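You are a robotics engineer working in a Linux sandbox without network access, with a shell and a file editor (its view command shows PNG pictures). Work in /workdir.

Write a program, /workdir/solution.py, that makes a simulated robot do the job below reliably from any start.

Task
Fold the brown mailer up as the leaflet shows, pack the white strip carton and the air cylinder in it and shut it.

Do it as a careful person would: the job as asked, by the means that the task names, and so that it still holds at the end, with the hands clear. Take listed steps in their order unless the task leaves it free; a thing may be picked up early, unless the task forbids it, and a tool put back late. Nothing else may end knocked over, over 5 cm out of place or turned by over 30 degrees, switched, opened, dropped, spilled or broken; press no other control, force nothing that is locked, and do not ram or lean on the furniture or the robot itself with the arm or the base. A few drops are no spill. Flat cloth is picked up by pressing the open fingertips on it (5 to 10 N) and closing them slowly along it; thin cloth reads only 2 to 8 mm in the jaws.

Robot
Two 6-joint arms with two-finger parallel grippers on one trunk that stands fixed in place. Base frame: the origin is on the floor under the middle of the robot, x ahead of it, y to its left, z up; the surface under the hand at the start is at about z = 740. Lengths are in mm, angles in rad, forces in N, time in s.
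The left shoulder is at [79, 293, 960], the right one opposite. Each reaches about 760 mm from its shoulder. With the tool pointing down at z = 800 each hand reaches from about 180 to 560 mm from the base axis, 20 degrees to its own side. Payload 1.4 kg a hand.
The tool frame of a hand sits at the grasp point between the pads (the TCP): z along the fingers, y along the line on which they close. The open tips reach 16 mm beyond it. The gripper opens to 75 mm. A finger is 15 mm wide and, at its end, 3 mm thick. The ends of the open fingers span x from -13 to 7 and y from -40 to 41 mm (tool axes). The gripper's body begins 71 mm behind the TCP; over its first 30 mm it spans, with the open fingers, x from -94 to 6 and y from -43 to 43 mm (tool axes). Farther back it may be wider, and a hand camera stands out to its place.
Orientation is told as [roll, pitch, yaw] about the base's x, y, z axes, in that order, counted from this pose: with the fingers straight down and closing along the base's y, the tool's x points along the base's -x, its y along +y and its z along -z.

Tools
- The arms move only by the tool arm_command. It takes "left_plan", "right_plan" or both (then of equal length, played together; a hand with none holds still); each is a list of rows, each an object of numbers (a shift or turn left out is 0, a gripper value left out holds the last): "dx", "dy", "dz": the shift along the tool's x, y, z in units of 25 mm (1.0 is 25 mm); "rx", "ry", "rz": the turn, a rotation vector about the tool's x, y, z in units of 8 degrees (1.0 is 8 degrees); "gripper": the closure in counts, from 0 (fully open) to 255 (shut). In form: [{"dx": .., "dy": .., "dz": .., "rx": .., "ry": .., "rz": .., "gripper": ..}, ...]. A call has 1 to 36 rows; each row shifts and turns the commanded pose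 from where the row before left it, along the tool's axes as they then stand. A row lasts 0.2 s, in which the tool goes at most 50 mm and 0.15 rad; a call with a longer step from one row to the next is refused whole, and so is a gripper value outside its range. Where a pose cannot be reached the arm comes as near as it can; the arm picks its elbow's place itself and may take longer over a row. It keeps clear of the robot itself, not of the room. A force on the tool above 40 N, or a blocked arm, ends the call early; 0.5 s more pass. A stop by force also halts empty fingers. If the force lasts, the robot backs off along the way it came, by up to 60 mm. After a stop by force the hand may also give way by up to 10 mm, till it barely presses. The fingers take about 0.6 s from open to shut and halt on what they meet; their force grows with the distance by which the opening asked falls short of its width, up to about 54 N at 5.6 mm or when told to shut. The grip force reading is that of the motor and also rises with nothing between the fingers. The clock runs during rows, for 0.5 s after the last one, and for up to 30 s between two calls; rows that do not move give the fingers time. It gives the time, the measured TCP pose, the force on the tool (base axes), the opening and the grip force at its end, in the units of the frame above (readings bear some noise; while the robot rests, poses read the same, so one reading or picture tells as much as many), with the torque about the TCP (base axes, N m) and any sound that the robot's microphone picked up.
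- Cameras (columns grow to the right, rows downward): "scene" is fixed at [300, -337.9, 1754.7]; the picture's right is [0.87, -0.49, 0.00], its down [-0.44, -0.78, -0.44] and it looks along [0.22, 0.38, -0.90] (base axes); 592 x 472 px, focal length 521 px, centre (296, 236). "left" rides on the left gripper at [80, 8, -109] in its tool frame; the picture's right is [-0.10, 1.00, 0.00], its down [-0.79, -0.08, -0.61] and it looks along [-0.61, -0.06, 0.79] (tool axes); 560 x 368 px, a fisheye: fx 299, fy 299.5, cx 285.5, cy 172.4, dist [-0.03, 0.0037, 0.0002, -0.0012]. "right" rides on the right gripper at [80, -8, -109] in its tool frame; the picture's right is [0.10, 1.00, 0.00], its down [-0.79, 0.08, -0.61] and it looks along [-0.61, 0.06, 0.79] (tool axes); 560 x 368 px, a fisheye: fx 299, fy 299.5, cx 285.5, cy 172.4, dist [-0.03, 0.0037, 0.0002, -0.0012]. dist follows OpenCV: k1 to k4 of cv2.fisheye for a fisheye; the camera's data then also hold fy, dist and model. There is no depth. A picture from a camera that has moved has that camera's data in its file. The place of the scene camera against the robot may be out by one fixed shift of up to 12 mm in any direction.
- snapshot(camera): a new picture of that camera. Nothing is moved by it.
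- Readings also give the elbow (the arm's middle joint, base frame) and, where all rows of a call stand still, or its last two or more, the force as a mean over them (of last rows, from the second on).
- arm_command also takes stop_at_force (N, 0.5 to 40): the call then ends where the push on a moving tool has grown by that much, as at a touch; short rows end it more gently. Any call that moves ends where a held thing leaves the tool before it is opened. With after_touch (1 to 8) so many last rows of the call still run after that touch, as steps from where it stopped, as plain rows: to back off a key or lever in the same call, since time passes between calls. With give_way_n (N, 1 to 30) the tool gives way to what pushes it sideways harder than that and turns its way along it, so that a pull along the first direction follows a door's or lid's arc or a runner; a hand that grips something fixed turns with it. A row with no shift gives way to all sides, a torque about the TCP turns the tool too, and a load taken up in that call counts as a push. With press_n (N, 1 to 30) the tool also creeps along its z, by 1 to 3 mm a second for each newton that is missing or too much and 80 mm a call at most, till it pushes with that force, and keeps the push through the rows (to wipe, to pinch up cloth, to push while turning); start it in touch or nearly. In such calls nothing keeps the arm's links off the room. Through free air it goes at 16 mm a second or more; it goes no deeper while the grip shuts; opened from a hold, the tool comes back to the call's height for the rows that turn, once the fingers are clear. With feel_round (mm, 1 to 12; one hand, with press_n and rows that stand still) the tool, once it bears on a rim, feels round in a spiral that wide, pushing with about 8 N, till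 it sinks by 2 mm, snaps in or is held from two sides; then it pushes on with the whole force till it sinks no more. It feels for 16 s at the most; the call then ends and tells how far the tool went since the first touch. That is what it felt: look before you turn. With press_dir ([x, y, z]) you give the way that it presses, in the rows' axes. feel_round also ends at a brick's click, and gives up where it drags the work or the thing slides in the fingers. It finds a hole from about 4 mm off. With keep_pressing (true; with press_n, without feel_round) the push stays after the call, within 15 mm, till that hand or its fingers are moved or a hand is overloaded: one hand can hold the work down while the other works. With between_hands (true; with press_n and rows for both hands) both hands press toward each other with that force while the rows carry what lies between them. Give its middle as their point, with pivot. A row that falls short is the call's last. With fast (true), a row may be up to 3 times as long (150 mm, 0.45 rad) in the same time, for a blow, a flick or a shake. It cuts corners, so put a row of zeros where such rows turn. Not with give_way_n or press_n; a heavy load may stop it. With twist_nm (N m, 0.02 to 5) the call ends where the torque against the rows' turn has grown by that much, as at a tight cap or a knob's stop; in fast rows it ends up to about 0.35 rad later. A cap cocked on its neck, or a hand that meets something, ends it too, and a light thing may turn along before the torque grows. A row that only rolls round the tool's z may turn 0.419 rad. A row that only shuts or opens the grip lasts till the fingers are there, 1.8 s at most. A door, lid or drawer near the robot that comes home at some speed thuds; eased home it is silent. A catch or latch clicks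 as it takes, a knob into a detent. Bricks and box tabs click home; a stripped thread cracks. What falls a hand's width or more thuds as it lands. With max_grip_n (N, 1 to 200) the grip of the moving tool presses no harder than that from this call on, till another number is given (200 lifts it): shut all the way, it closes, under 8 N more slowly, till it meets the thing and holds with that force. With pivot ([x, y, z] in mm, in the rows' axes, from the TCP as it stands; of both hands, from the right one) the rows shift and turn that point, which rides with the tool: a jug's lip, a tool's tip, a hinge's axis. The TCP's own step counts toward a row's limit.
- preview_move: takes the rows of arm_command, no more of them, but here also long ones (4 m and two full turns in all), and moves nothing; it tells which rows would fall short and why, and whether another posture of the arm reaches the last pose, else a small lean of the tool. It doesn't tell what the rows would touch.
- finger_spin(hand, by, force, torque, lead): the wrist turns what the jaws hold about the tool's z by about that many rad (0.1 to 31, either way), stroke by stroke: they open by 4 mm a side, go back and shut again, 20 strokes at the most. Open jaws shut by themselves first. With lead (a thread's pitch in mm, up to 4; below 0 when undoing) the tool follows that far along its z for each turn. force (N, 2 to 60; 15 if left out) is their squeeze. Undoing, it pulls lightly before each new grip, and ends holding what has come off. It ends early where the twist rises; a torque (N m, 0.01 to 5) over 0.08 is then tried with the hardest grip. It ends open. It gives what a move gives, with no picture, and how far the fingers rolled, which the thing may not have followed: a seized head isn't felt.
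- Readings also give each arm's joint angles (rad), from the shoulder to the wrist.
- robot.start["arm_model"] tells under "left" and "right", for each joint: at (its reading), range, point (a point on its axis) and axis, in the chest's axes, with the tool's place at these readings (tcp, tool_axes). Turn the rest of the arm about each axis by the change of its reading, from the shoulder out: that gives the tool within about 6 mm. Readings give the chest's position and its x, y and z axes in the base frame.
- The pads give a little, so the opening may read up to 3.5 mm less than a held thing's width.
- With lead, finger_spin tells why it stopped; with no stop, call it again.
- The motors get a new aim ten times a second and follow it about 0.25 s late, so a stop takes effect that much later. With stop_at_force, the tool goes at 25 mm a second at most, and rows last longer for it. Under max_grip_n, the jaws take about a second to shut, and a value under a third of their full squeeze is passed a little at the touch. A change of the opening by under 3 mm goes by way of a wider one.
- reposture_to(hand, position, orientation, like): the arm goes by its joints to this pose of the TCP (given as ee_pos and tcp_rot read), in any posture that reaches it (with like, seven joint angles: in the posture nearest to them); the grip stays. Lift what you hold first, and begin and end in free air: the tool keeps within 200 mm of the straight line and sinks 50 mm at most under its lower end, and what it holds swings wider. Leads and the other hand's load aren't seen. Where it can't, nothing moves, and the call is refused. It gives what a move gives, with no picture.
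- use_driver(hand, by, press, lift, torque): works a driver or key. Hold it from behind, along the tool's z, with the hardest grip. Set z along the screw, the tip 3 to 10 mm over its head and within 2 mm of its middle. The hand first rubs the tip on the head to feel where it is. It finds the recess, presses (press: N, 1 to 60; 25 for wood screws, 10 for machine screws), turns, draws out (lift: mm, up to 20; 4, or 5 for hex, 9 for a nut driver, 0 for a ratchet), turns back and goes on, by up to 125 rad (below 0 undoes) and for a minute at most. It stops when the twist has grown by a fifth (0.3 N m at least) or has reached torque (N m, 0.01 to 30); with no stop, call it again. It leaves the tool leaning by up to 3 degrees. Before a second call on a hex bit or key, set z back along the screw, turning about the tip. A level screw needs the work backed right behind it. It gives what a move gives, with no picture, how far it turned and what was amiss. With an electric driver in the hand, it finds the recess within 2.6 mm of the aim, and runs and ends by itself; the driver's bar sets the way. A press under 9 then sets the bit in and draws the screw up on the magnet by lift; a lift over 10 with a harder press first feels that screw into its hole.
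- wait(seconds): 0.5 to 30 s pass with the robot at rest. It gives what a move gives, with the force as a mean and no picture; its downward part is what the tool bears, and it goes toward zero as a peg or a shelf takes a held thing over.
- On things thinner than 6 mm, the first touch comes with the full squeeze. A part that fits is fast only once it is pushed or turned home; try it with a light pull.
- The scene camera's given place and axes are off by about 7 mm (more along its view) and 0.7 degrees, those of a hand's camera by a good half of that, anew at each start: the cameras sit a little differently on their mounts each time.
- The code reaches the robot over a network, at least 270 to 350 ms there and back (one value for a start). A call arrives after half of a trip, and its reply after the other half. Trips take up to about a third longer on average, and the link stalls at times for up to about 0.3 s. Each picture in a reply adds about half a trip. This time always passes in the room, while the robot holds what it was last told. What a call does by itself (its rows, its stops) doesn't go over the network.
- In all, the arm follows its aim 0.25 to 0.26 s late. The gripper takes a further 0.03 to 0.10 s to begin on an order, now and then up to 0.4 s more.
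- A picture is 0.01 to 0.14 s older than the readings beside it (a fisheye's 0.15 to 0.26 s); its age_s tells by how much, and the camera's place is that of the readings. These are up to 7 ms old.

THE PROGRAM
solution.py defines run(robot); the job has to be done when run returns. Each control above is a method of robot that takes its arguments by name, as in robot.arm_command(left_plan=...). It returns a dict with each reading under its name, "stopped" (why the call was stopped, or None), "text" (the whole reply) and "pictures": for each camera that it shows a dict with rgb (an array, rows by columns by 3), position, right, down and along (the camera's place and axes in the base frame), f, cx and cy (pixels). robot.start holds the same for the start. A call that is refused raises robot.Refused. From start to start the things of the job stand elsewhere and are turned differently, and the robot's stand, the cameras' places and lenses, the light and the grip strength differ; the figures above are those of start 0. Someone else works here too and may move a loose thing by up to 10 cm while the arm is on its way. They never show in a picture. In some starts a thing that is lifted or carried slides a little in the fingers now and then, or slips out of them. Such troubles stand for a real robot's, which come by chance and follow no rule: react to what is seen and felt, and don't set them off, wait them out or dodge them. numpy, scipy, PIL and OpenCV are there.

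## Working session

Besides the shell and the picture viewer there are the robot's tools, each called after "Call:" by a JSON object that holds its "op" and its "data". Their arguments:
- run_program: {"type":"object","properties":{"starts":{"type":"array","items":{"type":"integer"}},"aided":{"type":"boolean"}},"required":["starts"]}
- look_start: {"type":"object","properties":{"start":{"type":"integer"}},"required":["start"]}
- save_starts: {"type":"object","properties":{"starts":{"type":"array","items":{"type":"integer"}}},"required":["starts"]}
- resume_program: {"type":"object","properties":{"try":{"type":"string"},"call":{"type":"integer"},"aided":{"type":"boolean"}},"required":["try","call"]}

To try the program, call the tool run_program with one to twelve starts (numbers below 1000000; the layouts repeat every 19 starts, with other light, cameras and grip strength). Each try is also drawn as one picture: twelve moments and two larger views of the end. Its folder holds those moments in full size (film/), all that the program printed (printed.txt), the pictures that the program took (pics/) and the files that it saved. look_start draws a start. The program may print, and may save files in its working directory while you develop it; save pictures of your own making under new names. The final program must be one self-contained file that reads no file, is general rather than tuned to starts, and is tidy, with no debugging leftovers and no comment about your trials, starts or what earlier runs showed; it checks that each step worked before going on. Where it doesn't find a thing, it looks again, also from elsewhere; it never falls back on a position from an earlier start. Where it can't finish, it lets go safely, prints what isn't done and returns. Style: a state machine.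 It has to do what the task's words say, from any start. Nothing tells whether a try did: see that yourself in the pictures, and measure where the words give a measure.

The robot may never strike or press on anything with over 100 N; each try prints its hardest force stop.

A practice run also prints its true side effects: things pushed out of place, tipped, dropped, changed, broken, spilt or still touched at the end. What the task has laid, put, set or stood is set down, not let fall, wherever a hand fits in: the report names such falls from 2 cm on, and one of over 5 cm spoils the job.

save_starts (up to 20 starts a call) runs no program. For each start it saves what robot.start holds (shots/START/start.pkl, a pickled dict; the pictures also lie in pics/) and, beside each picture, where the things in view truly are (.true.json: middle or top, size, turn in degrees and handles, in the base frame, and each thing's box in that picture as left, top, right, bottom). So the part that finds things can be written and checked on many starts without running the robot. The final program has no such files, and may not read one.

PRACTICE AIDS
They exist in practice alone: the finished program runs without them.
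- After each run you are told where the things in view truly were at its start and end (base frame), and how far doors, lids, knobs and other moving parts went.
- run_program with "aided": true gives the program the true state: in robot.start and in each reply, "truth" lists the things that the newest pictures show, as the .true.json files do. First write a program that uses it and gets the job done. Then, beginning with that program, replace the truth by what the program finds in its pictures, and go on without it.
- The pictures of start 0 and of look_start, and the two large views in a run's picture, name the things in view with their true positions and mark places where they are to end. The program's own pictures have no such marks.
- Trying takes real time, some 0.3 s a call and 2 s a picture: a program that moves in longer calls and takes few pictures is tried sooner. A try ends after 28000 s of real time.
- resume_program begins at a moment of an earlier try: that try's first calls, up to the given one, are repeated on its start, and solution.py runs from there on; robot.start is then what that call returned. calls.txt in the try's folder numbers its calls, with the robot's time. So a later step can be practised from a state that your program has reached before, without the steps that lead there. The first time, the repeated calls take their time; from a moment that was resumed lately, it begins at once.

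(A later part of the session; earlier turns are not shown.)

Call:
{"op": "run_program", "data": {"starts": [161,163,175,176,177,178,179,180,181,182,185,186], "aided": true}}

```text
start 161: the program ran to its end; ended at 1034 s after 422 calls; force stops 0; side effects: none; picture: runs/066_start161/film.png
truly, at the start (base frame, mm): brown mailer middle [433.0, 15.0, 741.0], turned -61.0 degrees; white strip carton middle [575.0, -217.0, 752.0], turned 112.0 degrees; brown mailer inside top [436.0, 17.0, 743.0], turned -61.0 degrees; air cylinder middle [496.0, 403.0, 749.0], turned 145.0 degrees; brown mailer left wall top middle [350.0, 164.0, 741.0], turned to 0.0 degrees (shut 90.0, open 0.0); brown mailer left inner wall middle [333.0, 193.0, 741.0], turned to 0.0 degrees (shut 90.0, open 0.0); brown mailer left outer wall middle [367.0, 133.0, 741.0], turned to -0.0 degrees (shut 90.0, open 0.0); brown mailer front wall middle [354.0, -29.0, 741.0], turned to 0.0 degrees (shut 90.0, open 0.0); brown mailer left back ear middle [449.0, 169.0, 741.0], turned to 0.0 degrees (shut 90.0, open 0.0); brown mailer right front ear middle [417.0, -138.0, 741.0], turned to -0.0 degrees (shut 90.0, open 0.0); brown mailer left front ear middle [293.0, 82.0, 741.0], turned to -0.0 degrees (shut 90.0, open 0.0); brown mailer right outer wall middle [499.0, -102.0, 741.0], turned to -0.0 degrees (shut 90.0, open 0.0); brown mailer left lid wing middle [534.0, 204.0, 741.0], turned to 0.0 degrees (shut 90.0, open 0.0); brown mailer right wall top middle [516.0, -133.0, 741.0], turned to -0.0 degrees (shut 90.0, open 0.0); brown mailer back wall middle [512.0, 60.0, 741.0], turned to -0.0 degrees (shut 90.0, open 0.0); brown mailer right inner wall middle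 [533.0, -163.0, 741.0], turned to -0.0 degrees (shut 90.0, open 0.0)
truly, at the end (base frame, mm): brown mailer middle [395.0, 9.0, 741.0], turned -91.0 degrees; leaflet middle [345.0, 661.0, 873.0], turned 180.0 degrees; brown mailer left wall top middle [397.0, 109.0, 805.0], turned to 76.3 degrees (shut 90.0, open 0.0); green plug gauge middle [532.0, -478.0, 782.0], turned -90.0 degrees; brown mailer left front ear middle [361.0, 110.0, 775.0], turned to 89.5 degrees (shut 90.0, open 0.0); brown mailer left outer wall middle [398.0, 112.0, 773.0], turned to 89.7 degrees (shut 90.0, open 0.0); brown mailer left inner wall middle [397.0, 105.0, 775.0], turned to 102.9 degrees (shut 90.0, open 0.0); red plug gauge middle [532.0, -408.0, 782.0], turned -90.0 degrees; yellow oil bottle middle [562.0, -552.0, 790.0], turned -90.0 degrees
truly, parts that move: brown mailer left wall top turns from 90 (shut) to 0 (open) degrees: 0 at the start, -0.1 to 79.9 on the way, 76.3 at the end; brown mailer left inner wall turns from 90 (shut) to 0 (open) degrees: 0 at the start, -0.1 to 131 on the way, 102.9 at the end; brown mailer left outer wall turns from 90 (shut) to 0 (open) degrees: -0 at the start, -0.8 to 90.6 on the way, 89.7 at the end; brown mailer front wall turns from 90 (shut) to 0 (open) degrees: 0 at the start, 0 to 138.1 on the way, 83.3 at the end; brown mailer left back ear turns from 90 (shut) to 0 (open) degrees: 0 at the start, -9.2 to 144.3 on the way, 89.5 at the end; brown mailer right front ear turns from 90 (shut) to 0 (open) degrees: -0 at the start, -6.7 to 144.1 on the way, 89.8 at the end; brown mailer left front ear turns from 90 (shut) to 0 (open) degrees: -0 at the start, -6.7 to 148.9 on the way, 89.5 at the end; brown mailer right outer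 wall turns from 90 (shut) to 0 (open) degrees: -0 at the start, -0 to 90.4 on the way, 89.7 at the end
FORCED off-centre -19
END shut t=1034 ['M(395,9,-1.0)', 'LFe=90', 'Li=103', 'Lo=90', 'Lt=76']

start 163: the program ran to its end; ended at 1461 s after 604 calls; force stops 0; side effects: none; picture: runs/066_start163/film.png
truly, at the start (base frame, mm): brown mailer middle [433.0, -60.0, 741.0], turned -119.0 degrees; white strip carton middle [460.0, -418.0, 750.0], turned 128.0 degrees; brown mailer inside top [436.0, -62.0, 743.0], turned -119.0 degrees; air cylinder middle [467.0, 251.0, 749.0], turned 15.0 degrees; brown mailer right outer wall middle [367.0, -178.0, 741.0], turned to -0.0 degrees (shut 90.0, open 0.0); brown mailer right wall top middle [350.0, -208.0, 741.0], turned to 0.0 degrees (shut 90.0, open 0.0); brown mailer right inner wall middle [334.0, -238.0, 741.0], turned to 0.0 degrees (shut 90.0, open 0.0); brown mailer right front ear middle [293.0, -127.0, 741.0], turned to -0.0 degrees (shut 90.0, open 0.0); brown mailer left front ear middle [416.0, 94.0, 741.0], turned to -0.0 degrees (shut 90.0, open 0.0); brown mailer front wall middle [354.0, -16.0, 741.0], turned to 0.0 degrees (shut 90.0, open 0.0); brown mailer right back ear middle [449.0, -213.0, 741.0], turned to 0.0 degrees (shut 90.0, open 0.0); brown mailer left outer wall middle [498.0, 58.0, 741.0], turned to -0.0 degrees (shut 90.0, open 0.0); brown mailer back wall middle [512.0, -104.0, 741.0], turned to -0.0 degrees (shut 90.0, open 0.0); brown mailer left wall top middle [515.0, 89.0, 741.0], turned to 0.0 degrees (shut 90.0, open 0.0); brown mailer right lid wing middle [534.0, -248.0, 741.0], turned to 0.0 degrees (shut 90.0, open 0.0); brown mailer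 left inner wall middle [532.0, 119.0, 741.0], turned to 0.0 degrees (shut 90.0, open 0.0)
truly, at the end (base frame, mm): brown mailer middle [407.0, 12.0, 741.0], turned -89.0 degrees; white strip carton middle [437.0, 27.0, 753.0], turned -85.0 degrees; brown mailer inside top [411.0, 12.0, 743.0], turned -89.0 degrees; air cylinder middle [680.0, 192.0, 749.0], turned 24.0 degrees; leaflet middle [345.0, 511.0, 873.0], turned 180.0 degrees; brown mailer left lid wing middle [471.0, 128.0, 862.0], turned to 1.0 degrees (shut 90.0, open 0.0); brown mailer left wall top middle [406.0, 112.0, 805.0], turned to 78.5 degrees (shut 90.0, open 0.0); red plug gauge middle [532.0, -558.0, 782.0], turned -90.0 degrees; brown mailer left front ear middle [369.0, 111.0, 775.0], turned to 89.5 degrees (shut 90.0, open 0.0); green plug gauge middle [532.0, -628.0, 782.0], turned -90.0 degrees; brown mailer left outer wall middle [406.0, 115.0, 773.0], turned to 89.6 degrees (shut 90.0, open 0.0); brown mailer left inner wall middle [406.0, 108.0, 775.0], turned to 100.8 degrees (shut 90.0, open 0.0); brown mailer left back ear middle [442.0, 113.0, 774.0], turned to 89.5 degrees (shut 90.0, open 0.0); brown mailer tuck flap middle [474.0, 13.0, 947.0], turned to -0.4 degrees (shut 90.0, open 0.0)
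truly, parts that move: brown mailer right outer wall turns from 90 (shut) to 0 (open) degrees: -0 at the start, -0 to 90.4 on the way, 89.6 at the end; brown mailer right wall top turns from 90 (shut) to 0 (open) degrees: 0 at the start, 0 to 80.2 on the way, 78.8 at the end; brown mailer right inner wall turns from 90 (shut) to 0 (open) degrees: 0 at the start, -0.1 to 135.1 on the way, 100.4 at the end; brown mailer right front ear turns from 90 (shut) to 0 (open) degrees: -0 at the start, -7.6 to 146.1 on the way, 89.5 at the end; brown mailer left front ear turns from 90 (shut) to 0 (open) degrees: -0 at the start, -7.6 to 149.9 on the way, 89.5 at the end; brown mailer front wall turns from 90 (shut) to 0 (open) degrees: 0 at the start, 0 to 138.5 on the way, 83.3 at the end; brown mailer right back ear turns from 90 (shut) to 0 (open) degrees: 0 at the start, -8.4 to 133.4 on the way, 89.5 at the end; brown mailer left outer wall turns from 90 (shut) to 0 (open) degrees: -0 at the start, -0.7 to 90.6 on the way, 89.6 at the end
FORCED off-centre 16
TROUBLE 461 pack cylinder the cylinder lies out of reach [('pack', 1740), ('_t', 2001), ('transfer', 1236)]
TROUBLE 476 pack cylinder the cylinder lies out of reach [('pack', 1740), ('_t', 2001), ('transfer', 1236)]
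TROUBLE 491 pack cylinder the cylinder lies out of reach [('pack', 1740), ('_t', 2001), ('transfer', 1236)]
TROUBLE 506 pack cylinder the cylinder lies out of reach [('pack', 1740), ('_t', 2001), ('transfer', 1236)]
TROUBLE 521 pack cylinder the cylinder lies out of reach [('pack', 1740), ('_t', 2001), ('transfer', 1236)]
TROUBLE 536 pack cylinder the cylinder lies out of reach [('pack', 1740), ('_t', 2001), ('transfer', 1236)]
TROUBLE 551 pack cylinder the cylinder lies out of reach [('pack', 1740), ('_t', 2001), ('transfer', 1236)]
TROUBLE 566 pack cylinder the cylinder lies out of reach [('pack', 1740), ('_t', 2001), ('transfer', 1236)]
TROUBLE 581 pack cylinder the cylinder lies out of reach [('pack', 1740), ('_t', 2001), ('transfer', 1236)]
TROUBLE 596 pack cylinder the cylinder lies out of reach [('pack', 1740), ('_t', 2001), ('transfer', 1236)]
END pack cylinder t=1461 ['M(407,12,1.0)', 'LBe=90', 'LFe=90', 'Li=101', 'Lo=90', 'Lt=78', 'Lw=1']

start 175: the program ran to its end; ended at 1314 s after 511 calls; force stops 0; side effects: none; picture: runs/066_start175/film.png
truly, at the start (base frame, mm): brown mailer middle [255.0, -80.0, 742.0], turned -103.0 degrees; white strip carton middle [517.0, -266.0, 752.0], turned -74.0 degrees; brown mailer inside top [259.0, -81.0, 743.0], turned -103.0 degrees; air cylinder middle [358.0, 289.0, 749.0], turned -55.0 degrees; green plug gauge middle [382.0, -528.0, 782.0], turned -90.0 degrees; yellow oil bottle middle [412.0, -602.0, 790.0], turned -90.0 degrees; red plug gauge middle [382.0, -458.0, 782.0], turned -90.0 degrees; brown mailer left inner wall middle [303.0, 119.0, 742.0], turned to -0.0 degrees (shut 90.0, open 0.0); brown mailer left wall top middle [295.0, 86.0, 742.0], turned to -0.0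 degrees (shut 90.0, open 0.0); brown mailer left outer wall middle [287.0, 52.0, 742.0], turned to -0.0 degrees (shut 90.0, open 0.0); brown mailer left back ear middle [371.0, 22.0, 742.0], turned to 0.0 degrees (shut 90.0, open 0.0); brown mailer left front ear middle [198.0, 64.0, 742.0], turned to -0.0 degrees (shut 90.0, open 0.0); brown mailer left lid wing middle [457.0, -9.0, 741.0], turned to 0.0 degrees (shut 90.0, open 0.0); brown mailer back wall middle [343.0, -101.0, 742.0], turned to -0.0 degrees (shut 90.0, open 0.0); brown mailer front wall middle [167.0, -59.0, 742.0], turned to -0.0 degrees (shut 90.0, open 0.0); brown mailer lid middle [430.0, -121.0, 741.0], turned to -0.0 degrees (shut 90.0, open 0.0)
truly, at the end (base frame, mm): brown mailer middle [405.0, 13.0, 741.0], turned -93.0 degrees; green plug gauge middle [382.0, -528.0, 782.0], turned -90.0 degrees; leaflet middle [195.0, 611.0, 873.0], turned 180.0 degrees; red plug gauge middle [382.0, -458.0, 782.0], turned -90.0 degrees; yellow oil bottle middle [412.0, -602.0, 790.0], turned -90.0 degrees; brown mailer left wall top middle [410.0, 113.0, 805.0], turned to 76.1 degrees (shut 90.0, open 0.0); brown mailer left front ear middle [374.0, 115.0, 774.0], turned to 89.5 degrees (shut 90.0, open 0.0); brown mailer left outer wall middle [410.0, 116.0, 773.0], turned to 89.7 degrees (shut 90.0, open 0.0); brown mailer left inner wall middle [410.0, 109.0, 775.0], turned to 103.0 degrees (shut 90.0, open 0.0)
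truly, parts that move: brown mailer left inner wall turns from 90 (shut) to 0 (open) degrees: -0 at the start, -0 to 131.1 on the way, 103 at the end; brown mailer left wall top turns from 90 (shut) to 0 (open) degrees: -0 at the start, -0 to 79.8 on the way, 76.1 at the end; brown mailer left outer wall turns from 90 (shut) to 0 (open) degrees: -0 at the start, -0 to 90.5 on the way, 89.7 at the end; brown mailer left back ear turns from 90 (shut) to 0 (open) degrees: 0 at the start, -8.9 to 143.1 on the way, 89.5 at the end; brown mailer left front ear turns from 90 (shut) to 0 (open) degrees: -0 at the start, -7.6 to 147.1 on the way, 89.5 at the end; brown mailer left lid wing turns from 90 (shut) to 0 (open) degrees: 0 at the start, 0 to 147.1 on the way, 89.1 at the end; brown mailer back wall turns from 90 (shut) to 0 (open) degrees: -0 at the start, -0 to 139.2 on the way, 85.9 at the end; brown mailer front wall turns from 90 (shut) to 0 (open) degrees: -0 at the start, -0 to 138.5 on the way, 83.4 at the end
TROUBLE 458 shut the lid is not seen to stay down [('shut', 1894)]
TROUBLE 470 shut the lid is not seen to stay down [('shut', 1894)]
TROUBLE 479 shut the lid is not seen to stay down [('shut', 1894)]
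TROUBLE 488 shut the lid is not seen to stay down [('shut', 1894)]
TROUBLE 497 shut the lid is not seen to stay down [('shut', 1894)]
TROUBLE 506 shut the lid is not seen to stay down [('shut', 1894)]
END shut t=1314 ['M(405,13,-3.0)', 'LFe=90', 'Li=103', 'Lo=90', 'Lt=76']

start 176: the program ran to its end; ended at 1085 s after 458 calls; force stops 1, the hardest at 40 N; side effects: none; picture: runs/066_start176/film.png
truly, at the start (base frame, mm): brown mailer middle [429.0, -18.0, 742.0], turned -124.0 degrees; white strip carton middle [568.0, -300.0, 752.0], turned 80.0 degrees; brown mailer inside top [432.0, -20.0, 743.0], turned -124.0 degrees; air cylinder middle [364.0, 274.0, 749.0], turned 88.0 degrees; red plug gauge middle [532.0, -508.0, 782.0], turned -90.0 degrees; green plug gauge middle [532.0, -578.0, 782.0], turned -90.0 degrees; brown mailer front wall middle [354.0, 33.0, 742.0], turned to 0.0 degrees (shut 90.0, open 0.0); brown mailer right front ear middle [284.0, -72.0, 741.0], turned to 0.0 degrees (shut 90.0, open 0.0); brown mailer left front ear middle [426.0, 137.0, 742.0], turned to -0.0 degrees (shut 90.0, open 0.0); yellow oil bottle middle [562.0, -652.0, 790.0], turned -90.0 degrees; brown mailer right outer wall middle [353.0, -129.0, 741.0], turned to 0.0 degrees (shut 90.0, open 0.0); brown mailer left outer wall middle [505.0, 94.0, 742.0], turned to -0.0 degrees (shut 90.0, open 0.0); brown mailer right wall top middle [333.0, -158.0, 741.0], turned to 0.0 degrees (shut 90.0, open 0.0); brown mailer left wall top middle [524.0, 122.0, 742.0], turned to -0.0 degrees (shut 90.0, open 0.0); brown mailer right inner wall middle [314.0, -187.0, 741.0], turned to 0.0 degrees (shut 90.0, open 0.0); brown mailer left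 inner wall middle [544.0, 151.0, 742.0], turned to -0.0 degrees (shut 90.0, open 0.0)
truly, at the end (base frame, mm): brown mailer middle [401.0, 5.0, 741.0], turned -92.0 degrees; leaflet middle [345.0, 561.0, 873.0], turned 180.0 degrees; brown mailer left wall top middle [404.0, 105.0, 805.0], turned to 78.0 degrees (shut 90.0, open 0.0); green plug gauge middle [532.0, -578.0, 782.0], turned -90.0 degrees; red plug gauge middle [532.0, -508.0, 782.0], turned -90.0 degrees; brown mailer left front ear middle [368.0, 106.0, 775.0], turned to 89.6 degrees (shut 90.0, open 0.0); brown mailer left outer wall middle [404.0, 108.0, 773.0], turned to 89.7 degrees (shut 90.0, open 0.0); brown mailer left inner wall middle [404.0, 101.0, 775.0], turned to 101.2 degrees (shut 90.0, open 0.0)
truly, parts that move: brown mailer front wall turns from 90 (shut) to 0 (open) degrees: 0 at the start, -0.4 to 138.3 on the way, 83.4 at the end; brown mailer right front ear turns from 90 (shut) to 0 (open) degrees: 0 at the start, -7.2 to 143.3 on the way, 89.6 at the end; brown mailer left front ear turns from 90 (shut) to 0 (open) degrees: -0 at the start, -7.2 to 148.4 on the way, 89.6 at the end; brown mailer right outer wall turns from 90 (shut) to 0 (open) degrees: 0 at the start, 0 to 90.4 on the way, 89.6 at the end; brown mailer left outer wall turns from 90 (shut) to 0 (open) degrees: -0 at the start, -0.9 to 90.8 on the way, 89.7 at the end; brown mailer right wall top turns from 90 (shut) to 0 (open) degrees: 0 at the start, 0 to 80.3 on the way, 78.5 at the end; brown mailer left wall top turns from 90 (shut) to 0 (open) degrees: -0 at the start, -0 to 79.9 on the way, 78 at the end; brown mailer right inner wall turns from 90 (shut) to 0 (open) degrees: 0 at the start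, -0.1 to 135.2 on the way, 100.7 at the end
TROUBLE 100 crease_back a move was cut short (stopped in row 4 (left hand): the force on the tool passed its limit at 40 N ( [('crease_back', 1408), ('take_edge', 1390), ('scoop', 1357)]
FORCED off-centre -19
END shut t=1085 ['M(401,5,-2.0)', 'LFe=90', 'Li=101', 'Lo=90', 'Lt=78']

start 177: the program ran to its end; ended at 1030 s after 429 calls; force stops 0; side effects: none; picture: runs/066_start177/film.png
truly, at the start (base frame, mm): brown mailer middle [302.0, 124.0, 742.0], turned -57.0 degrees; white strip carton middle [429.0, -245.0, 750.0], turned -133.0 degrees; brown mailer inside top [305.0, 126.0, 743.0], turned -57.0 degrees; air cylinder middle [419.0, 320.0, 752.0], turned -64.0 degrees; brown mailer right front ear middle [297.0, -30.0, 742.0], turned to -0.0 degrees (shut 90.0, open 0.0); brown mailer right outer wall middle [376.0, 11.0, 742.0], turned to -0.0 degrees (shut 90.0, open 0.0); brown mailer right wall top middle [396.0, -18.0, 742.0], turned to -0.0 degrees (shut 90.0, open 0.0); brown mailer front wall middle [227.0, 74.0, 742.0], turned to 0.0 degrees (shut 90.0, open 0.0); brown mailer right inner wall middle [415.0, -46.0, 742.0], turned to -0.0 degrees (shut 90.0, open 0.0); brown mailer back wall middle [378.0, 174.0, 741.0], turned to -0.0 degrees (shut 90.0, open 0.0); brown mailer left back ear middle [307.0, 279.0, 742.0], turned to 0.0 degrees (shut 90.0, open 0.0); brown mailer left outer wall middle [228.0, 237.0, 742.0], turned to 0.0 degrees (shut 90.0, open 0.0); brown mailer left lid wing middle [389.0, 320.0, 741.0], turned to -0.0 degrees (shut 90.0, open 0.0); brown mailer lid middle [452.0, 223.0, 741.0], turned to -0.0 degrees (shut 90.0, open 0.0); brown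 mailer left wall top middle [209.0, 266.0, 742.0], turned to -0.0 degrees (shut 90.0, open 0.0); brown mailer left inner wall middle [190.0, 295.0, 742.0], turned to -0.0 degrees (shut 90.0, open 0.0)
truly, at the end (base frame, mm): brown mailer middle [401.0, 12.0, 741.0], turned -91.0 degrees; green plug gauge middle [432.0, -478.0, 782.0], turned -90.0 degrees; leaflet middle [245.0, 661.0, 873.0], turned 180.0 degrees; yellow oil bottle middle [462.0, -552.0, 790.0], turned -90.0 degrees; red plug gauge middle [432.0, -408.0, 782.0], turned -90.0 degrees; brown mailer left wall top middle [404.0, 112.0, 805.0], turned to 79.4 degrees (shut 90.0, open 0.0); brown mailer left front ear middle [367.0, 113.0, 774.0], turned to 89.5 degrees (shut 90.0, open 0.0); brown mailer left outer wall middle [404.0, 115.0, 773.0], turned to 89.6 degrees (shut 90.0, open 0.0); brown mailer left inner wall middle [404.0, 108.0, 775.0], turned to 99.9 degrees (shut 90.0, open 0.0)
truly, parts that move: brown mailer right front ear turns from 90 (shut) to 0 (open) degrees: -0 at the start, -5 to 144.6 on the way, 89.5 at the end; brown mailer right outer wall turns from 90 (shut) to 0 (open) degrees: -0 at the start, -0 to 90.4 on the way, 89.6 at the end; brown mailer right wall top turns from 90 (shut) to 0 (open) degrees: -0 at the start, -0.1 to 80.2 on the way, 78.4 at the end; brown mailer front wall turns from 90 (shut) to 0 (open) degrees: 0 at the start, 0 to 137.2 on the way, 83.4 at the end; brown mailer right inner wall turns from 90 (shut) to 0 (open) degrees: -0 at the start, -0.3 to 136.1 on the way, 100.8 at the end; brown mailer back wall turns from 90 (shut) to 0 (open) degrees: -0 at the start, -0.1 to 138.4 on the way, 86.8 at the end; brown mailer left back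 ear turns from 90 (shut) to 0 (open) degrees: 0 at the start, -7.3 to 146.7 on the way, 89.5 at the end; brown mailer left outer wall turns from 90 (shut) to 0 (open) degrees: 0 at the start, 0 to 90.5 on the way, 89.6 at the end
END shut t=1030 ['M(401,12,-1.0)', 'LFe=90', 'Li=100', 'Lo=90', 'Lt=79']

start 178: the simulator could not run this start; take another

start 179: the program ran to its end; ended at 699 s after 259 calls; force stops 9, the hardest at 40 N; side effects: none; picture: runs/066_start179/film.png
truly, at the start (base frame, mm): brown mailer middle [386.0, -60.0, 741.0], turned -85.0 degrees; white strip carton middle [686.0, -251.0, 750.0], turned -177.0 degrees; brown mailer inside top [390.0, -60.0, 743.0], turned -85.0 degrees; air cylinder middle [616.0, 219.0, 749.0], turned -121.0 degrees; leaflet middle [345.0, 611.0, 873.0], turned 180.0 degrees; brown mailer right front ear middle [309.0, -194.0, 741.0], turned to -0.0 degrees (shut 90.0, open 0.0); brown mailer right outer wall middle [399.0, -195.0, 741.0], turned to -0.0 degrees (shut 90.0, open 0.0); brown mailer right wall top middle [402.0, -229.0, 741.0], turned to 0.0 degrees (shut 90.0, open 0.0); brown mailer right inner wall middle [405.0, -264.0, 741.0], turned to 0.0 degrees (shut 90.0, open 0.0); brown mailer front wall middle [296.0, -69.0, 741.0], turned to 0.0 degrees (shut 90.0, open 0.0); brown mailer right back ear middle [487.0, -178.0, 741.0], turned to 0.0 degrees (shut 90.0, open 0.0); brown mailer back wall middle [476.0, -52.0, 741.0], turned to -0.0 degrees (shut 90.0, open 0.0); brown mailer right lid wing middle [576.0, -159.0, 741.0], turned to 0.0 degrees (shut 90.0, open 0.0); brown mailer left front ear middle [286.0, 57.0, 741.0], turned to -0.0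 degrees (shut 90.0, open 0.0); brown mailer lid middle [565.0, -44.0, 741.0], turned to -0.0 degrees (shut 90.0, open 0.0); brown mailer left outer wall middle [374.0, 74.0, 741.0], turned to -0.0 degrees (shut 90.0, open 0.0)
truly, at the end (base frame, mm): brown mailer middle [465.0, 205.0, 741.0], turned -32.0 degrees; white strip carton middle [686.0, -251.0, 750.0], turned -177.0 degrees; air cylinder middle [636.0, 255.0, 749.0], turned -128.0 degrees; brown mailer left lid wing middle [368.0, 267.0, 844.0], turned to -7.1 degrees (shut 90.0, open 0.0); brown mailer left back ear middle [401.0, 326.0, 776.0], turned to -45.2 degrees (shut 90.0, open 0.0); brown mailer left inner wall middle [292.0, 314.0, 742.0], turned to -0.1 degrees (shut 90.0, open 0.0); brown mailer tuck flap middle [432.0, 153.0, 902.0], turned to -3.3 degrees (shut 90.0, open 0.0); brown mailer left wall top middle [321.0, 296.0, 742.0], turned to -0.1 degrees (shut 90.0, open 0.0); brown mailer lid middle [464.0, 204.0, 842.0], turned to 29.3 degrees (shut 90.0, open 0.0); brown mailer left outer wall middle [351.0, 277.0, 742.0], turned to 0.1 degrees (shut 90.0, open 0.0); brown mailer left front ear middle [311.0, 197.0, 745.0], turned to 0.5 degrees (shut 90.0, open 0.0); brown mailer back wall middle [491.0, 247.0, 772.0], turned to 106.9 degrees (shut 90.0, open 0.0); green plug gauge middle [532.0, -528.0, 782.0], turned -90.0 degrees; red plug gauge middle [532.0, -458.0, 782.0], turned -90.0 degrees; brown mailer right lid wing middle [562.0, 142.0, 842.0], turned to 0.1 degrees (shut 90.0, open 0.0); brown mailer front wall middle [417.0, 129.0, 745.0], turned to 6.5 degrees (shut 90.0, open 0.0)
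truly, parts that move: brown mailer right front ear turns from 90 (shut) to 0 (open) degrees: -0 at the start, -0.1 to 0.8 on the way, 0.7 at the end; brown mailer right outer wall turns from 90 (shut) to 0 (open) degrees: -0 at the start, -0 to 2.1 on the way, 0.1 at the end; brown mailer right wall top turns from 90 (shut) to 0 (open) degrees: 0 at the start, -0.1 to 0 on the way, -0 at the end; brown mailer right inner wall turns from 90 (shut) to 0 (open) degrees: 0 at the start, 0 to 0 on the way, 0 at the end; brown mailer front wall turns from 90 (shut) to 0 (open) degrees: 0 at the start, 0 to 35.7 on the way, 6.5 at the end; brown mailer right back ear turns from 90 (shut) to 0 (open) degrees: 0 at the start, -78.8 to 0.1 on the way, -45.2 at the end; brown mailer back wall turns from 90 (shut) to 0 (open) degrees: -0 at the start, -0 to 163.3 on the way, 106.9 at the end; brown mailer right lid wing turns from 90 (shut) to 0 (open) degrees: 0 at the start, 0 to 0.1 on the way, 0.1 at the end
TROUBLE 142 front_wall a move was cut short (stopped in row 6 (right hand): the force on the tool passed its limit at 40 N  [('front_wall', 1478), ('move', 970), ('go', 371)]
TROUBLE 177 front_wall a move was cut short (stopped in row 6 (right hand): the force on the tool passed its limit at 40 N  [('front_wall', 1478), ('move', 970), ('go', 371)]
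TROUBLE 190 front_wall a move was cut short (stopped in row 6 (right hand): the force on the tool passed its limit at 40 N  [('front_wall', 1478), ('move', 970), ('go', 371)]
TROUBLE 203 front_wall a move was cut short (stopped in row 6 (right hand): the force on the tool passed its limit at 40 N  [('front_wall', 1478), ('move', 970), ('go', 371)]
TROUBLE 216 front_wall a move was cut short (stopped in row 6 (right hand): the force on the tool passed its limit at 40 N  [('front_wall', 1478), ('move', 970), ('go', 371)]
TROUBLE 238 front_wall a move was cut short (stopped in row 6 (right hand): the force on the tool passed its limit at 40 N  [('front_wall', 1478), ('move', 970), ('go', 371)]
TROUBLE 251 front_wall a move was cut short (stopped in row 5 (right hand): the force on the tool passed its limit at 40 N  [('front_wall', 1478), ('move', 970), ('go', 371)]
END front_wall t=699 ['M(465,205,58.0)', 'B=107', 'flap=-3', 'LBe=-45', 'LFe=0', 'Lw=-7', 'lid=29']

start 180: the program ran to its end; ended at 996 s after 413 calls; force stops 0; side effects: none; picture: runs/066_start180/film.png
truly, at the start (base frame, mm): brown mailer middle [433.0, 15.0, 741.0], turned -61.0 degrees; white strip carton middle [575.0, -217.0, 752.0], turned 112.0 degrees; brown mailer inside top [436.0, 17.0, 743.0], turned -61.0 degrees; air cylinder middle [496.0, 403.0, 749.0], turned 145.0 degrees; leaflet middle [345.0, 661.0, 873.0], turned 180.0 degrees; green plug gauge middle [532.0, -478.0, 782.0], turned -90.0 degrees; red plug gauge middle [532.0, -408.0, 782.0], turned -90.0 degrees; yellow oil bottle middle [562.0, -552.0, 790.0], turned -90.0 degrees; brown mailer left inner wall middle [333.0, 193.0, 741.0], turned to 0.0 degrees (shut 90.0, open 0.0); brown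 mailer left wall top middle [350.0, 164.0, 741.0], turned to 0.0 degrees (shut 90.0, open 0.0); brown mailer right front ear middle [417.0, -138.0, 741.0], turned to -0.0 degrees (shut 90.0, open 0.0); brown mailer left outer wall middle [367.0, 133.0, 741.0], turned to -0.0 degrees (shut 90.0, open 0.0); brown mailer right inner wall middle [533.0, -163.0, 741.0], turned to -0.0 degrees (shut 90.0, open 0.0); brown mailer left back ear middle [449.0, 169.0, 741.0], turned to 0.0 degrees (shut 90.0, open 0.0); brown mailer right wall top middle [516.0, -133.0, 741.0], turned to -0.0 degrees (shut 90.0, open 0.0)
truly, at the end (base frame, mm): brown mailer middle [393.0, 23.0, 741.0], turned -91.0 degrees; leaflet middle [345.0, 661.0, 873.0], turned 180.0 degrees; brown mailer left wall top middle [395.0, 123.0, 805.0], turned to 76.9 degrees (shut 90.0, open 0.0); brown mailer left front ear middle [359.0, 124.0, 775.0], turned to 89.5 degrees (shut 90.0, open 0.0); brown mailer left outer wall middle [395.0, 127.0, 773.0], turned to 89.7 degrees (shut 90.0, open 0.0); green plug gauge middle [532.0, -478.0, 782.0], turned -90.0 degrees; brown mailer left inner wall middle [395.0, 120.0, 775.0], turned to 102.3 degrees (shut 90.0, open 0.0); red plug gauge middle [532.0, -408.0, 782.0], turned -90.0 degrees; yellow oil bottle middle [562.0, -552.0, 790.0], turned -90.0 degrees
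truly, parts that move: brown mailer left inner wall turns from 90 (shut) to 0 (open) degrees: 0 at the start, 0 to 131.4 on the way, 102.3 at the end; brown mailer left wall top turns from 90 (shut) to 0 (open) degrees: 0 at the start, -0.1 to 79.9 on the way, 76.9 at the end; brown mailer right front ear turns from 90 (shut) to 0 (open) degrees: -0 at the start, -9.9 to 144.7 on the way, 89.6 at the end; brown mailer left outer wall turns from 90 (shut) to 0 (open) degrees: -0 at the start, -0.6 to 90.7 on the way, 89.7 at the end; brown mailer right inner wall turns from 90 (shut) to 0 (open) degrees: -0 at the start, -0 to 133.1 on the way, 101 at the end; brown mailer left back ear turns from 90 (shut) to 0 (open) degrees: 0 at the start, -8.6 to 146.3 on the way, 89.5 at the end; brown mailer right wall top turns from 90 (shut) to 0 (open) degrees: -0 at the start, -0 to 80.2 on the way, 78.2 at the end; brown mailer left lid wing turns from 90 (shut) to 0 (open) degrees: 0 at the start, 0 to 143.9 on the way, 89.1 at the end
END shut t=996 ['M(393,23,-1.0)', 'LFe=90', 'Li=102', 'Lo=90', 'Lt=77']

start 181: the program ran to its end; ended at 1064 s after 445 calls; force stops 0; side effects: none; picture: runs/066_start181/film.png
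truly, at the start (base frame, mm): brown mailer middle [421.0, -210.0, 741.0], turned -72.0 degrees; white strip carton middle [613.0, -381.0, 750.0], turned 14.0 degrees; brown mailer inside top [425.0, -209.0, 743.0], turned -72.0 degrees; air cylinder middle [569.0, 239.0, 749.0], turned 120.0 degrees; leaflet middle [345.0, 511.0, 873.0], turned 180.0 degrees; green plug gauge middle [532.0, -628.0, 782.0], turned -90.0 degrees; red plug gauge middle [532.0, -558.0, 782.0], turned -90.0 degrees; brown mailer right front ear middle [375.0, -358.0, 741.0], turned to -0.0 degrees (shut 90.0, open 0.0); brown mailer right inner wall middle [483.0, -405.0, 741.0], turned to 0.0 degrees (shut 90.0, open 0.0); yellow oil bottle middle [562.0, -702.0, 790.0], turned -90.0 degrees; brown mailer right wall top middle [473.0, -372.0, 741.0], turned to 0.0 degrees (shut 90.0, open 0.0); brown mailer right outer wall middle [462.0, -339.0, 741.0], turned to -0.0 degrees (shut 90.0, open 0.0); brown mailer front wall middle [335.0, -238.0, 741.0], turned to 0.0 degrees (shut 90.0, open 0.0)
truly, at the end (base frame, mm): brown mailer middle [382.0, 20.0, 741.0], turned -92.0 degrees; leaflet middle [348.0, 521.0, 873.0], turned -178.0 degrees; brown mailer left wall top middle [386.0, 120.0, 805.0], turned to 79.0 degrees (shut 90.0, open 0.0); brown mailer left front ear middle [350.0, 121.0, 774.0], turned to 89.6 degrees (shut 90.0, open 0.0); red plug gauge middle [532.0, -558.0, 782.0], turned -90.0 degrees; brown mailer left outer wall middle [386.0, 123.0, 773.0], turned to 89.6 degrees (shut 90.0, open 0.0); brown mailer left inner wall middle [386.0, 116.0, 775.0], turned to 100.2 degrees (shut 90.0, open 0.0); green plug gauge middle [532.0, -628.0, 782.0], turned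 -90.0 degrees
truly, parts that move: brown mailer right front ear turns from 90 (shut) to 0 (open) degrees: -0 at the start, -7.8 to 146.9 on the way, 89.6 at the end; brown mailer right inner wall turns from 90 (shut) to 0 (open) degrees: 0 at the start, 0 to 135.9 on the way, 100 at the end; brown mailer right wall top turns from 90 (shut) to 0 (open) degrees: 0 at the start, 0 to 81.2 on the way, 79.3 at the end; brown mailer right outer wall turns from 90 (shut) to 0 (open) degrees: -0 at the start, -0 to 90.4 on the way, 89.6 at the end; brown mailer front wall turns from 90 (shut) to 0 (open) degrees: 0 at the start, 0 to 138.6 on the way, 83.4 at the end; brown mailer left back ear turns from 90 (shut) to 0 (open) degrees: 0 at the start, -6.9 to 151.7 on the way, 89.5 at the end; brown mailer left outer wall turns from 90 (shut) to 0 (open) degrees: -0 at the start, -0.5 to 90.6 on the way, 89.6 at the end; brown mailer left lid wing turns from 90 (shut) to 0 (open) degrees: 0 at the start, 0 to 145.5 on the way, 89.1 at the end
FORCED off-centre 16
END shut t=1064 ['M(382,20,-2.0)', 'LFe=90', 'Li=100', 'Lo=90', 'Lt=79']

start 182: the program ran to its end; ended at 1057 s after 450 calls; force stops 0; side effects: none; picture: runs/066_start182/film.png
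truly, at the start (base frame, mm): brown mailer middle [433.0, -60.0, 741.0], turned -119.0 degrees; white strip carton middle [460.0, -418.0, 750.0], turned 128.0 degrees; brown mailer inside top [436.0, -62.0, 743.0], turned -119.0 degrees; air cylinder middle [467.0, 251.0, 749.0], turned 15.0 degrees; brown mailer left front ear middle [416.0, 94.0, 741.0], turned to -0.0 degrees (shut 90.0, open 0.0); brown mailer front wall middle [354.0, -16.0, 741.0], turned to 0.0 degrees (shut 90.0, open 0.0); brown mailer left outer wall middle [498.0, 58.0, 741.0], turned to -0.0 degrees (shut 90.0, open 0.0); brown mailer left wall top middle [515.0, 89.0, 741.0], turned to 0.0 degrees (shut 90.0, open 0.0); red plug gauge middle [532.0, -558.0, 782.0], turned -90.0 degrees; brown mailer left inner wall middle [532.0, 119.0, 741.0], turned to 0.0 degrees (shut 90.0, open 0.0); green plug gauge middle [532.0, -628.0, 782.0], turned -90.0 degrees; brown mailer right front ear middle [293.0, -127.0, 741.0], turned to -0.0 degrees (shut 90.0, open 0.0); brown mailer left back ear middle [572.0, 7.0, 741.0], turned to 0.0 degrees (shut 90.0, open 0.0); yellow oil bottle middle [562.0, -702.0, 790.0], turned -90.0 degrees; brown mailer back wall middle [512.0, -104.0, 741.0], turned to -0.0 degrees (shut 90.0, open 0.0); brown mailer right outer wall middle [367.0, -178.0, 741.0], turned to -0.0 degrees (shut 90.0, open 0.0)
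truly, at the end (base frame, mm): brown mailer middle [380.0, 8.0, 741.0], turned -87.0 degrees; leaflet middle [345.0, 511.0, 873.0], turned 180.0 degrees; brown mailer left wall top middle [374.0, 108.0, 805.0], turned to 76.7 degrees (shut 90.0, open 0.0); brown mailer left front ear middle [338.0, 106.0, 775.0], turned to 89.5 degrees (shut 90.0, open 0.0); brown mailer left outer wall middle [374.0, 111.0, 773.0], turned to 89.7 degrees (shut 90.0, open 0.0); red plug gauge middle [532.0, -558.0, 782.0], turned -90.0 degrees; brown mailer left inner wall middle [374.0, 104.0, 775.0], turned to 102.5 degrees (shut 90.0, open 0.0); green plug gauge middle [532.0, -628.0, 782.0], turned -90.0 degrees
truly, parts that move: brown mailer left front ear turns from 90 (shut) to 0 (open) degrees: -0 at the start, -4.1 to 147 on the way, 89.5 at the end; brown mailer front wall turns from 90 (shut) to 0 (open) degrees: 0 at the start, 0 to 136.7 on the way, 83.4 at the end; brown mailer left outer wall turns from 90 (shut) to 0 (open) degrees: -0 at the start, -0.7 to 90.6 on the way, 89.7 at the end; brown mailer left wall top turns from 90 (shut) to 0 (open) degrees: 0 at the start, 0 to 80.1 on the way, 76.7 at the end; brown mailer left inner wall turns from 90 (shut) to 0 (open) degrees: 0 at the start, -0.1 to 130 on the way, 102.5 at the end; brown mailer right front ear turns from 90 (shut) to 0 (open) degrees: -0 at the start, -4.1 to 145.7 on the way, 89.6 at the end; brown mailer left back ear turns from 90 (shut) to 0 (open) degrees: 0 at the start, -7.9 to 147.8 on the way, 89.5 at the end; brown mailer back wall turns from 90 (shut) to 0 (open) degrees: -0 at the start, -0 to 138.7 on the way, 87.9 at the end
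FORCED off-centre -19
END shut t=1057 ['M(380,8,3.0)', 'LFe=90', 'Li=102', 'Lo=90', 'Lt=77']

start 185: the program ran to its end; ended at 1023 s after 432 calls; force stops 1, the hardest at 40 N; side effects: none; picture: runs/066_start185/film.png
truly, at the start (base frame, mm): brown mailer middle [404.0, 7.0, 741.0], turned -117.0 degrees; white strip carton middle [688.0, -392.0, 750.0], turned 51.0 degrees; brown mailer inside top [408.0, 6.0, 743.0], turned -117.0 degrees; air cylinder middle [419.0, 340.0, 749.0], turned -118.0 degrees; brown mailer front wall middle [324.0, 49.0, 741.0], turned to 0.0 degrees (shut 90.0, open 0.0); brown mailer left front ear middle [383.0, 160.0, 741.0], turned to -0.0 degrees (shut 90.0, open 0.0); brown mailer left outer wall middle [466.0, 127.0, 741.0], turned to -0.0 degrees (shut 90.0, open 0.0); red plug gauge middle [532.0, -508.0, 782.0], turned -90.0 degrees; brown mailer left wall top middle [482.0, 158.0, 741.0], turned to 0.0 degrees (shut 90.0, open 0.0); green plug gauge middle [532.0, -578.0, 782.0], turned -90.0 degrees; brown mailer right front ear middle [267.0, -64.0, 741.0], turned to -0.0 degrees (shut 90.0, open 0.0); brown mailer left inner wall middle [498.0, 189.0, 741.0], turned to 0.0 degrees (shut 90.0, open 0.0); brown mailer left back ear middle [541.0, 79.0, 741.0], turned to 0.0 degrees (shut 90.0, open 0.0); brown mailer back wall middle [485.0, -34.0, 741.0], turned to -0.0 degrees (shut 90.0, open 0.0); brown mailer right outer wall middle [342.0, -113.0, 741.0], turned to -0.0 degrees (shut 90.0, open 0.0); yellow oil bottle middle [562.0, -652.0, 790.0], turned -90.0 degrees
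truly, at the end (base frame, mm): brown mailer middle [403.0, 17.0, 741.0], turned -89.0 degrees; leaflet middle [345.0, 561.0, 873.0], turned 180.0 degrees; brown mailer left wall top middle [401.0, 117.0, 805.0], turned to 75.9 degrees (shut 90.0, open 0.0); red plug gauge middle [532.0, -508.0, 782.0], turned -90.0 degrees; green plug gauge middle [532.0, -578.0, 782.0], turned -90.0 degrees; brown mailer left front ear middle [365.0, 116.0, 774.0], turned to 89.5 degrees (shut 90.0, open 0.0); brown mailer left outer wall middle [401.0, 120.0, 773.0], turned to 89.7 degrees (shut 90.0, open 0.0); brown mailer left inner wall middle [401.0, 113.0, 775.0], turned to 103.2 degrees (shut 90.0, open 0.0); yellow oil bottle middle [562.0, -652.0, 790.0], turned -90.0 degrees
truly, parts that move: brown mailer front wall turns from 90 (shut) to 0 (open) degrees: 0 at the start, 0 to 138.2 on the way, 83.7 at the end; brown mailer left front ear turns from 90 (shut) to 0 (open) degrees: -0 at the start, -6.9 to 147.5 on the way, 89.5 at the end; brown mailer left outer wall turns from 90 (shut) to 0 (open) degrees: -0 at the start, -0.8 to 90.5 on the way, 89.7 at the end; brown mailer left wall top turns from 90 (shut) to 0 (open) degrees: 0 at the start, 0 to 79.9 on the way, 75.9 at the end; brown mailer right front ear turns from 90 (shut) to 0 (open) degrees: -0 at the start, -6.9 to 145.5 on the way, 89.6 at the end; brown mailer left inner wall turns from 90 (shut) to 0 (open) degrees: 0 at the start, -0.1 to 127.8 on the way, 103.2 at the end; brown mailer left back ear turns from 90 (shut) to 0 (open) degrees: 0 at the start, -7.4 to 143.8 on the way, 89.5 at the end; brown mailer back wall turns from 90 (shut) to 0 (open) degrees: -0 at the start, -0 to 138.4 on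 the way, 89.1 at the end
TROUBLE 57 turn_blank a move was cut short (stopped in row 13 (left hand): the force on the tool passed its limit at 40 N  [('turn_blank', 1340), ('drag', 1323), ('go', 371)]
END shut t=1023 ['M(403,17,1.0)', 'LFe=90', 'Li=103', 'Lo=90', 'Lt=76']

start 186: the program ran to its end; ended at 1045 s after 451 calls; force stops 0; side effects: none; picture: runs/066_start186/film.png
truly, at the start (base frame, mm): brown mailer middle [398.0, 80.0, 741.0], turned -59.0 degrees; white strip carton middle [493.0, -311.0, 750.0], turned 63.0 degrees; brown mailer inside top [401.0, 82.0, 743.0], turned -59.0 degrees; air cylinder middle [455.0, 320.0, 749.0], turned 66.0 degrees; leaflet middle [295.0, 611.0, 873.0], turned 180.0 degrees; brown mailer right front ear middle [387.0, -74.0, 741.0], turned to -0.0 degrees (shut 90.0, open 0.0); brown mailer front wall middle [321.0, 33.0, 741.0], turned to 0.0 degrees (shut 90.0, open 0.0); brown mailer right outer wall middle [468.0, -36.0, 741.0], turned to -0.0 degrees (shut 90.0, open 0.0); brown mailer right wall top middle [486.0, -66.0, 741.0], turned to 0.0 degrees (shut 90.0, open 0.0); brown mailer right inner wall middle [503.0, -95.0, 741.0], turned to 0.0 degrees (shut 90.0, open 0.0); brown mailer left front ear middle [256.0, 142.0, 741.0], turned to -0.0 degrees (shut 90.0, open 0.0); brown mailer right back ear middle [539.0, 18.0, 741.0], turned to 0.0 degrees (shut 90.0, open 0.0); brown mailer left inner wall middle [292.0, 254.0, 741.0], turned to 0.0 degrees (shut 90.0, open 0.0); brown mailer back wall middle [475.0, 127.0, 741.0], turned to -0.0 degrees (shut 90.0, open 0.0); brown mailer left outer wall middle [328.0, 195.0, 741.0], turned to -0.0 degrees (shut 90.0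, open 0.0); brown mailer left wall top middle [310.0, 225.0, 741.0], turned to 0.0 degrees (shut 90.0, open 0.0)
truly, at the end (base frame, mm): brown mailer middle [405.0, 21.0, 741.0], turned -91.0 degrees; leaflet middle [295.0, 611.0, 873.0], turned 180.0 degrees; green plug gauge middle [482.0, -528.0, 782.0], turned -90.0 degrees; red plug gauge middle [482.0, -458.0, 782.0], turned -90.0 degrees; brown mailer left wall top middle [407.0, 122.0, 805.0], turned to 80.2 degrees (shut 90.0, open 0.0); yellow oil bottle middle [512.0, -602.0, 790.0], turned -90.0 degrees; brown mailer left front ear middle [371.0, 122.0, 774.0], turned to 89.6 degrees (shut 90.0, open 0.0); brown mailer left outer wall middle [407.0, 125.0, 773.0], turned to 89.6 degrees (shut 90.0, open 0.0); brown mailer left inner wall middle [407.0, 118.0, 775.0], turned to 99.0 degrees (shut 90.0, open 0.0)
truly, parts that move: brown mailer right front ear turns from 90 (shut) to 0 (open) degrees: -0 at the start, -7.5 to 144.3 on the way, 89.5 at the end; brown mailer front wall turns from 90 (shut) to 0 (open) degrees: 0 at the start, 0 to 138.5 on the way, 83.5 at the end; brown mailer right outer wall turns from 90 (shut) to 0 (open) degrees: -0 at the start, -0 to 90.4 on the way, 89.6 at the end; brown mailer right wall top turns from 90 (shut) to 0 (open) degrees: 0 at the start, -0.1 to 81.2 on the way, 79.2 at the end; brown mailer right inner wall turns from 90 (shut) to 0 (open) degrees: 0 at the start, 0 to 137.7 on the way, 100.1 at the end; brown mailer left front ear turns from 90 (shut) to 0 (open) degrees: -0 at the start, -7.5 to 148.4 on the way, 89.6 at the end; brown mailer right back ear turns from 90 (shut) to 0 (open) degrees: 0 at the start, -7.8 to 135.5 on the way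, 89.5 at the end; brown mailer left inner wall turns from 90 (shut) to 0 (open) degrees: 0 at the start, 0 to 129 on the way, 99 at the end
FORCED off-centre -19
END shut t=1045 ['M(405,21,-1.0)', 'LFe=90', 'Li=99', 'Lo=90', 'Lt=80', 'Lw=89']
```

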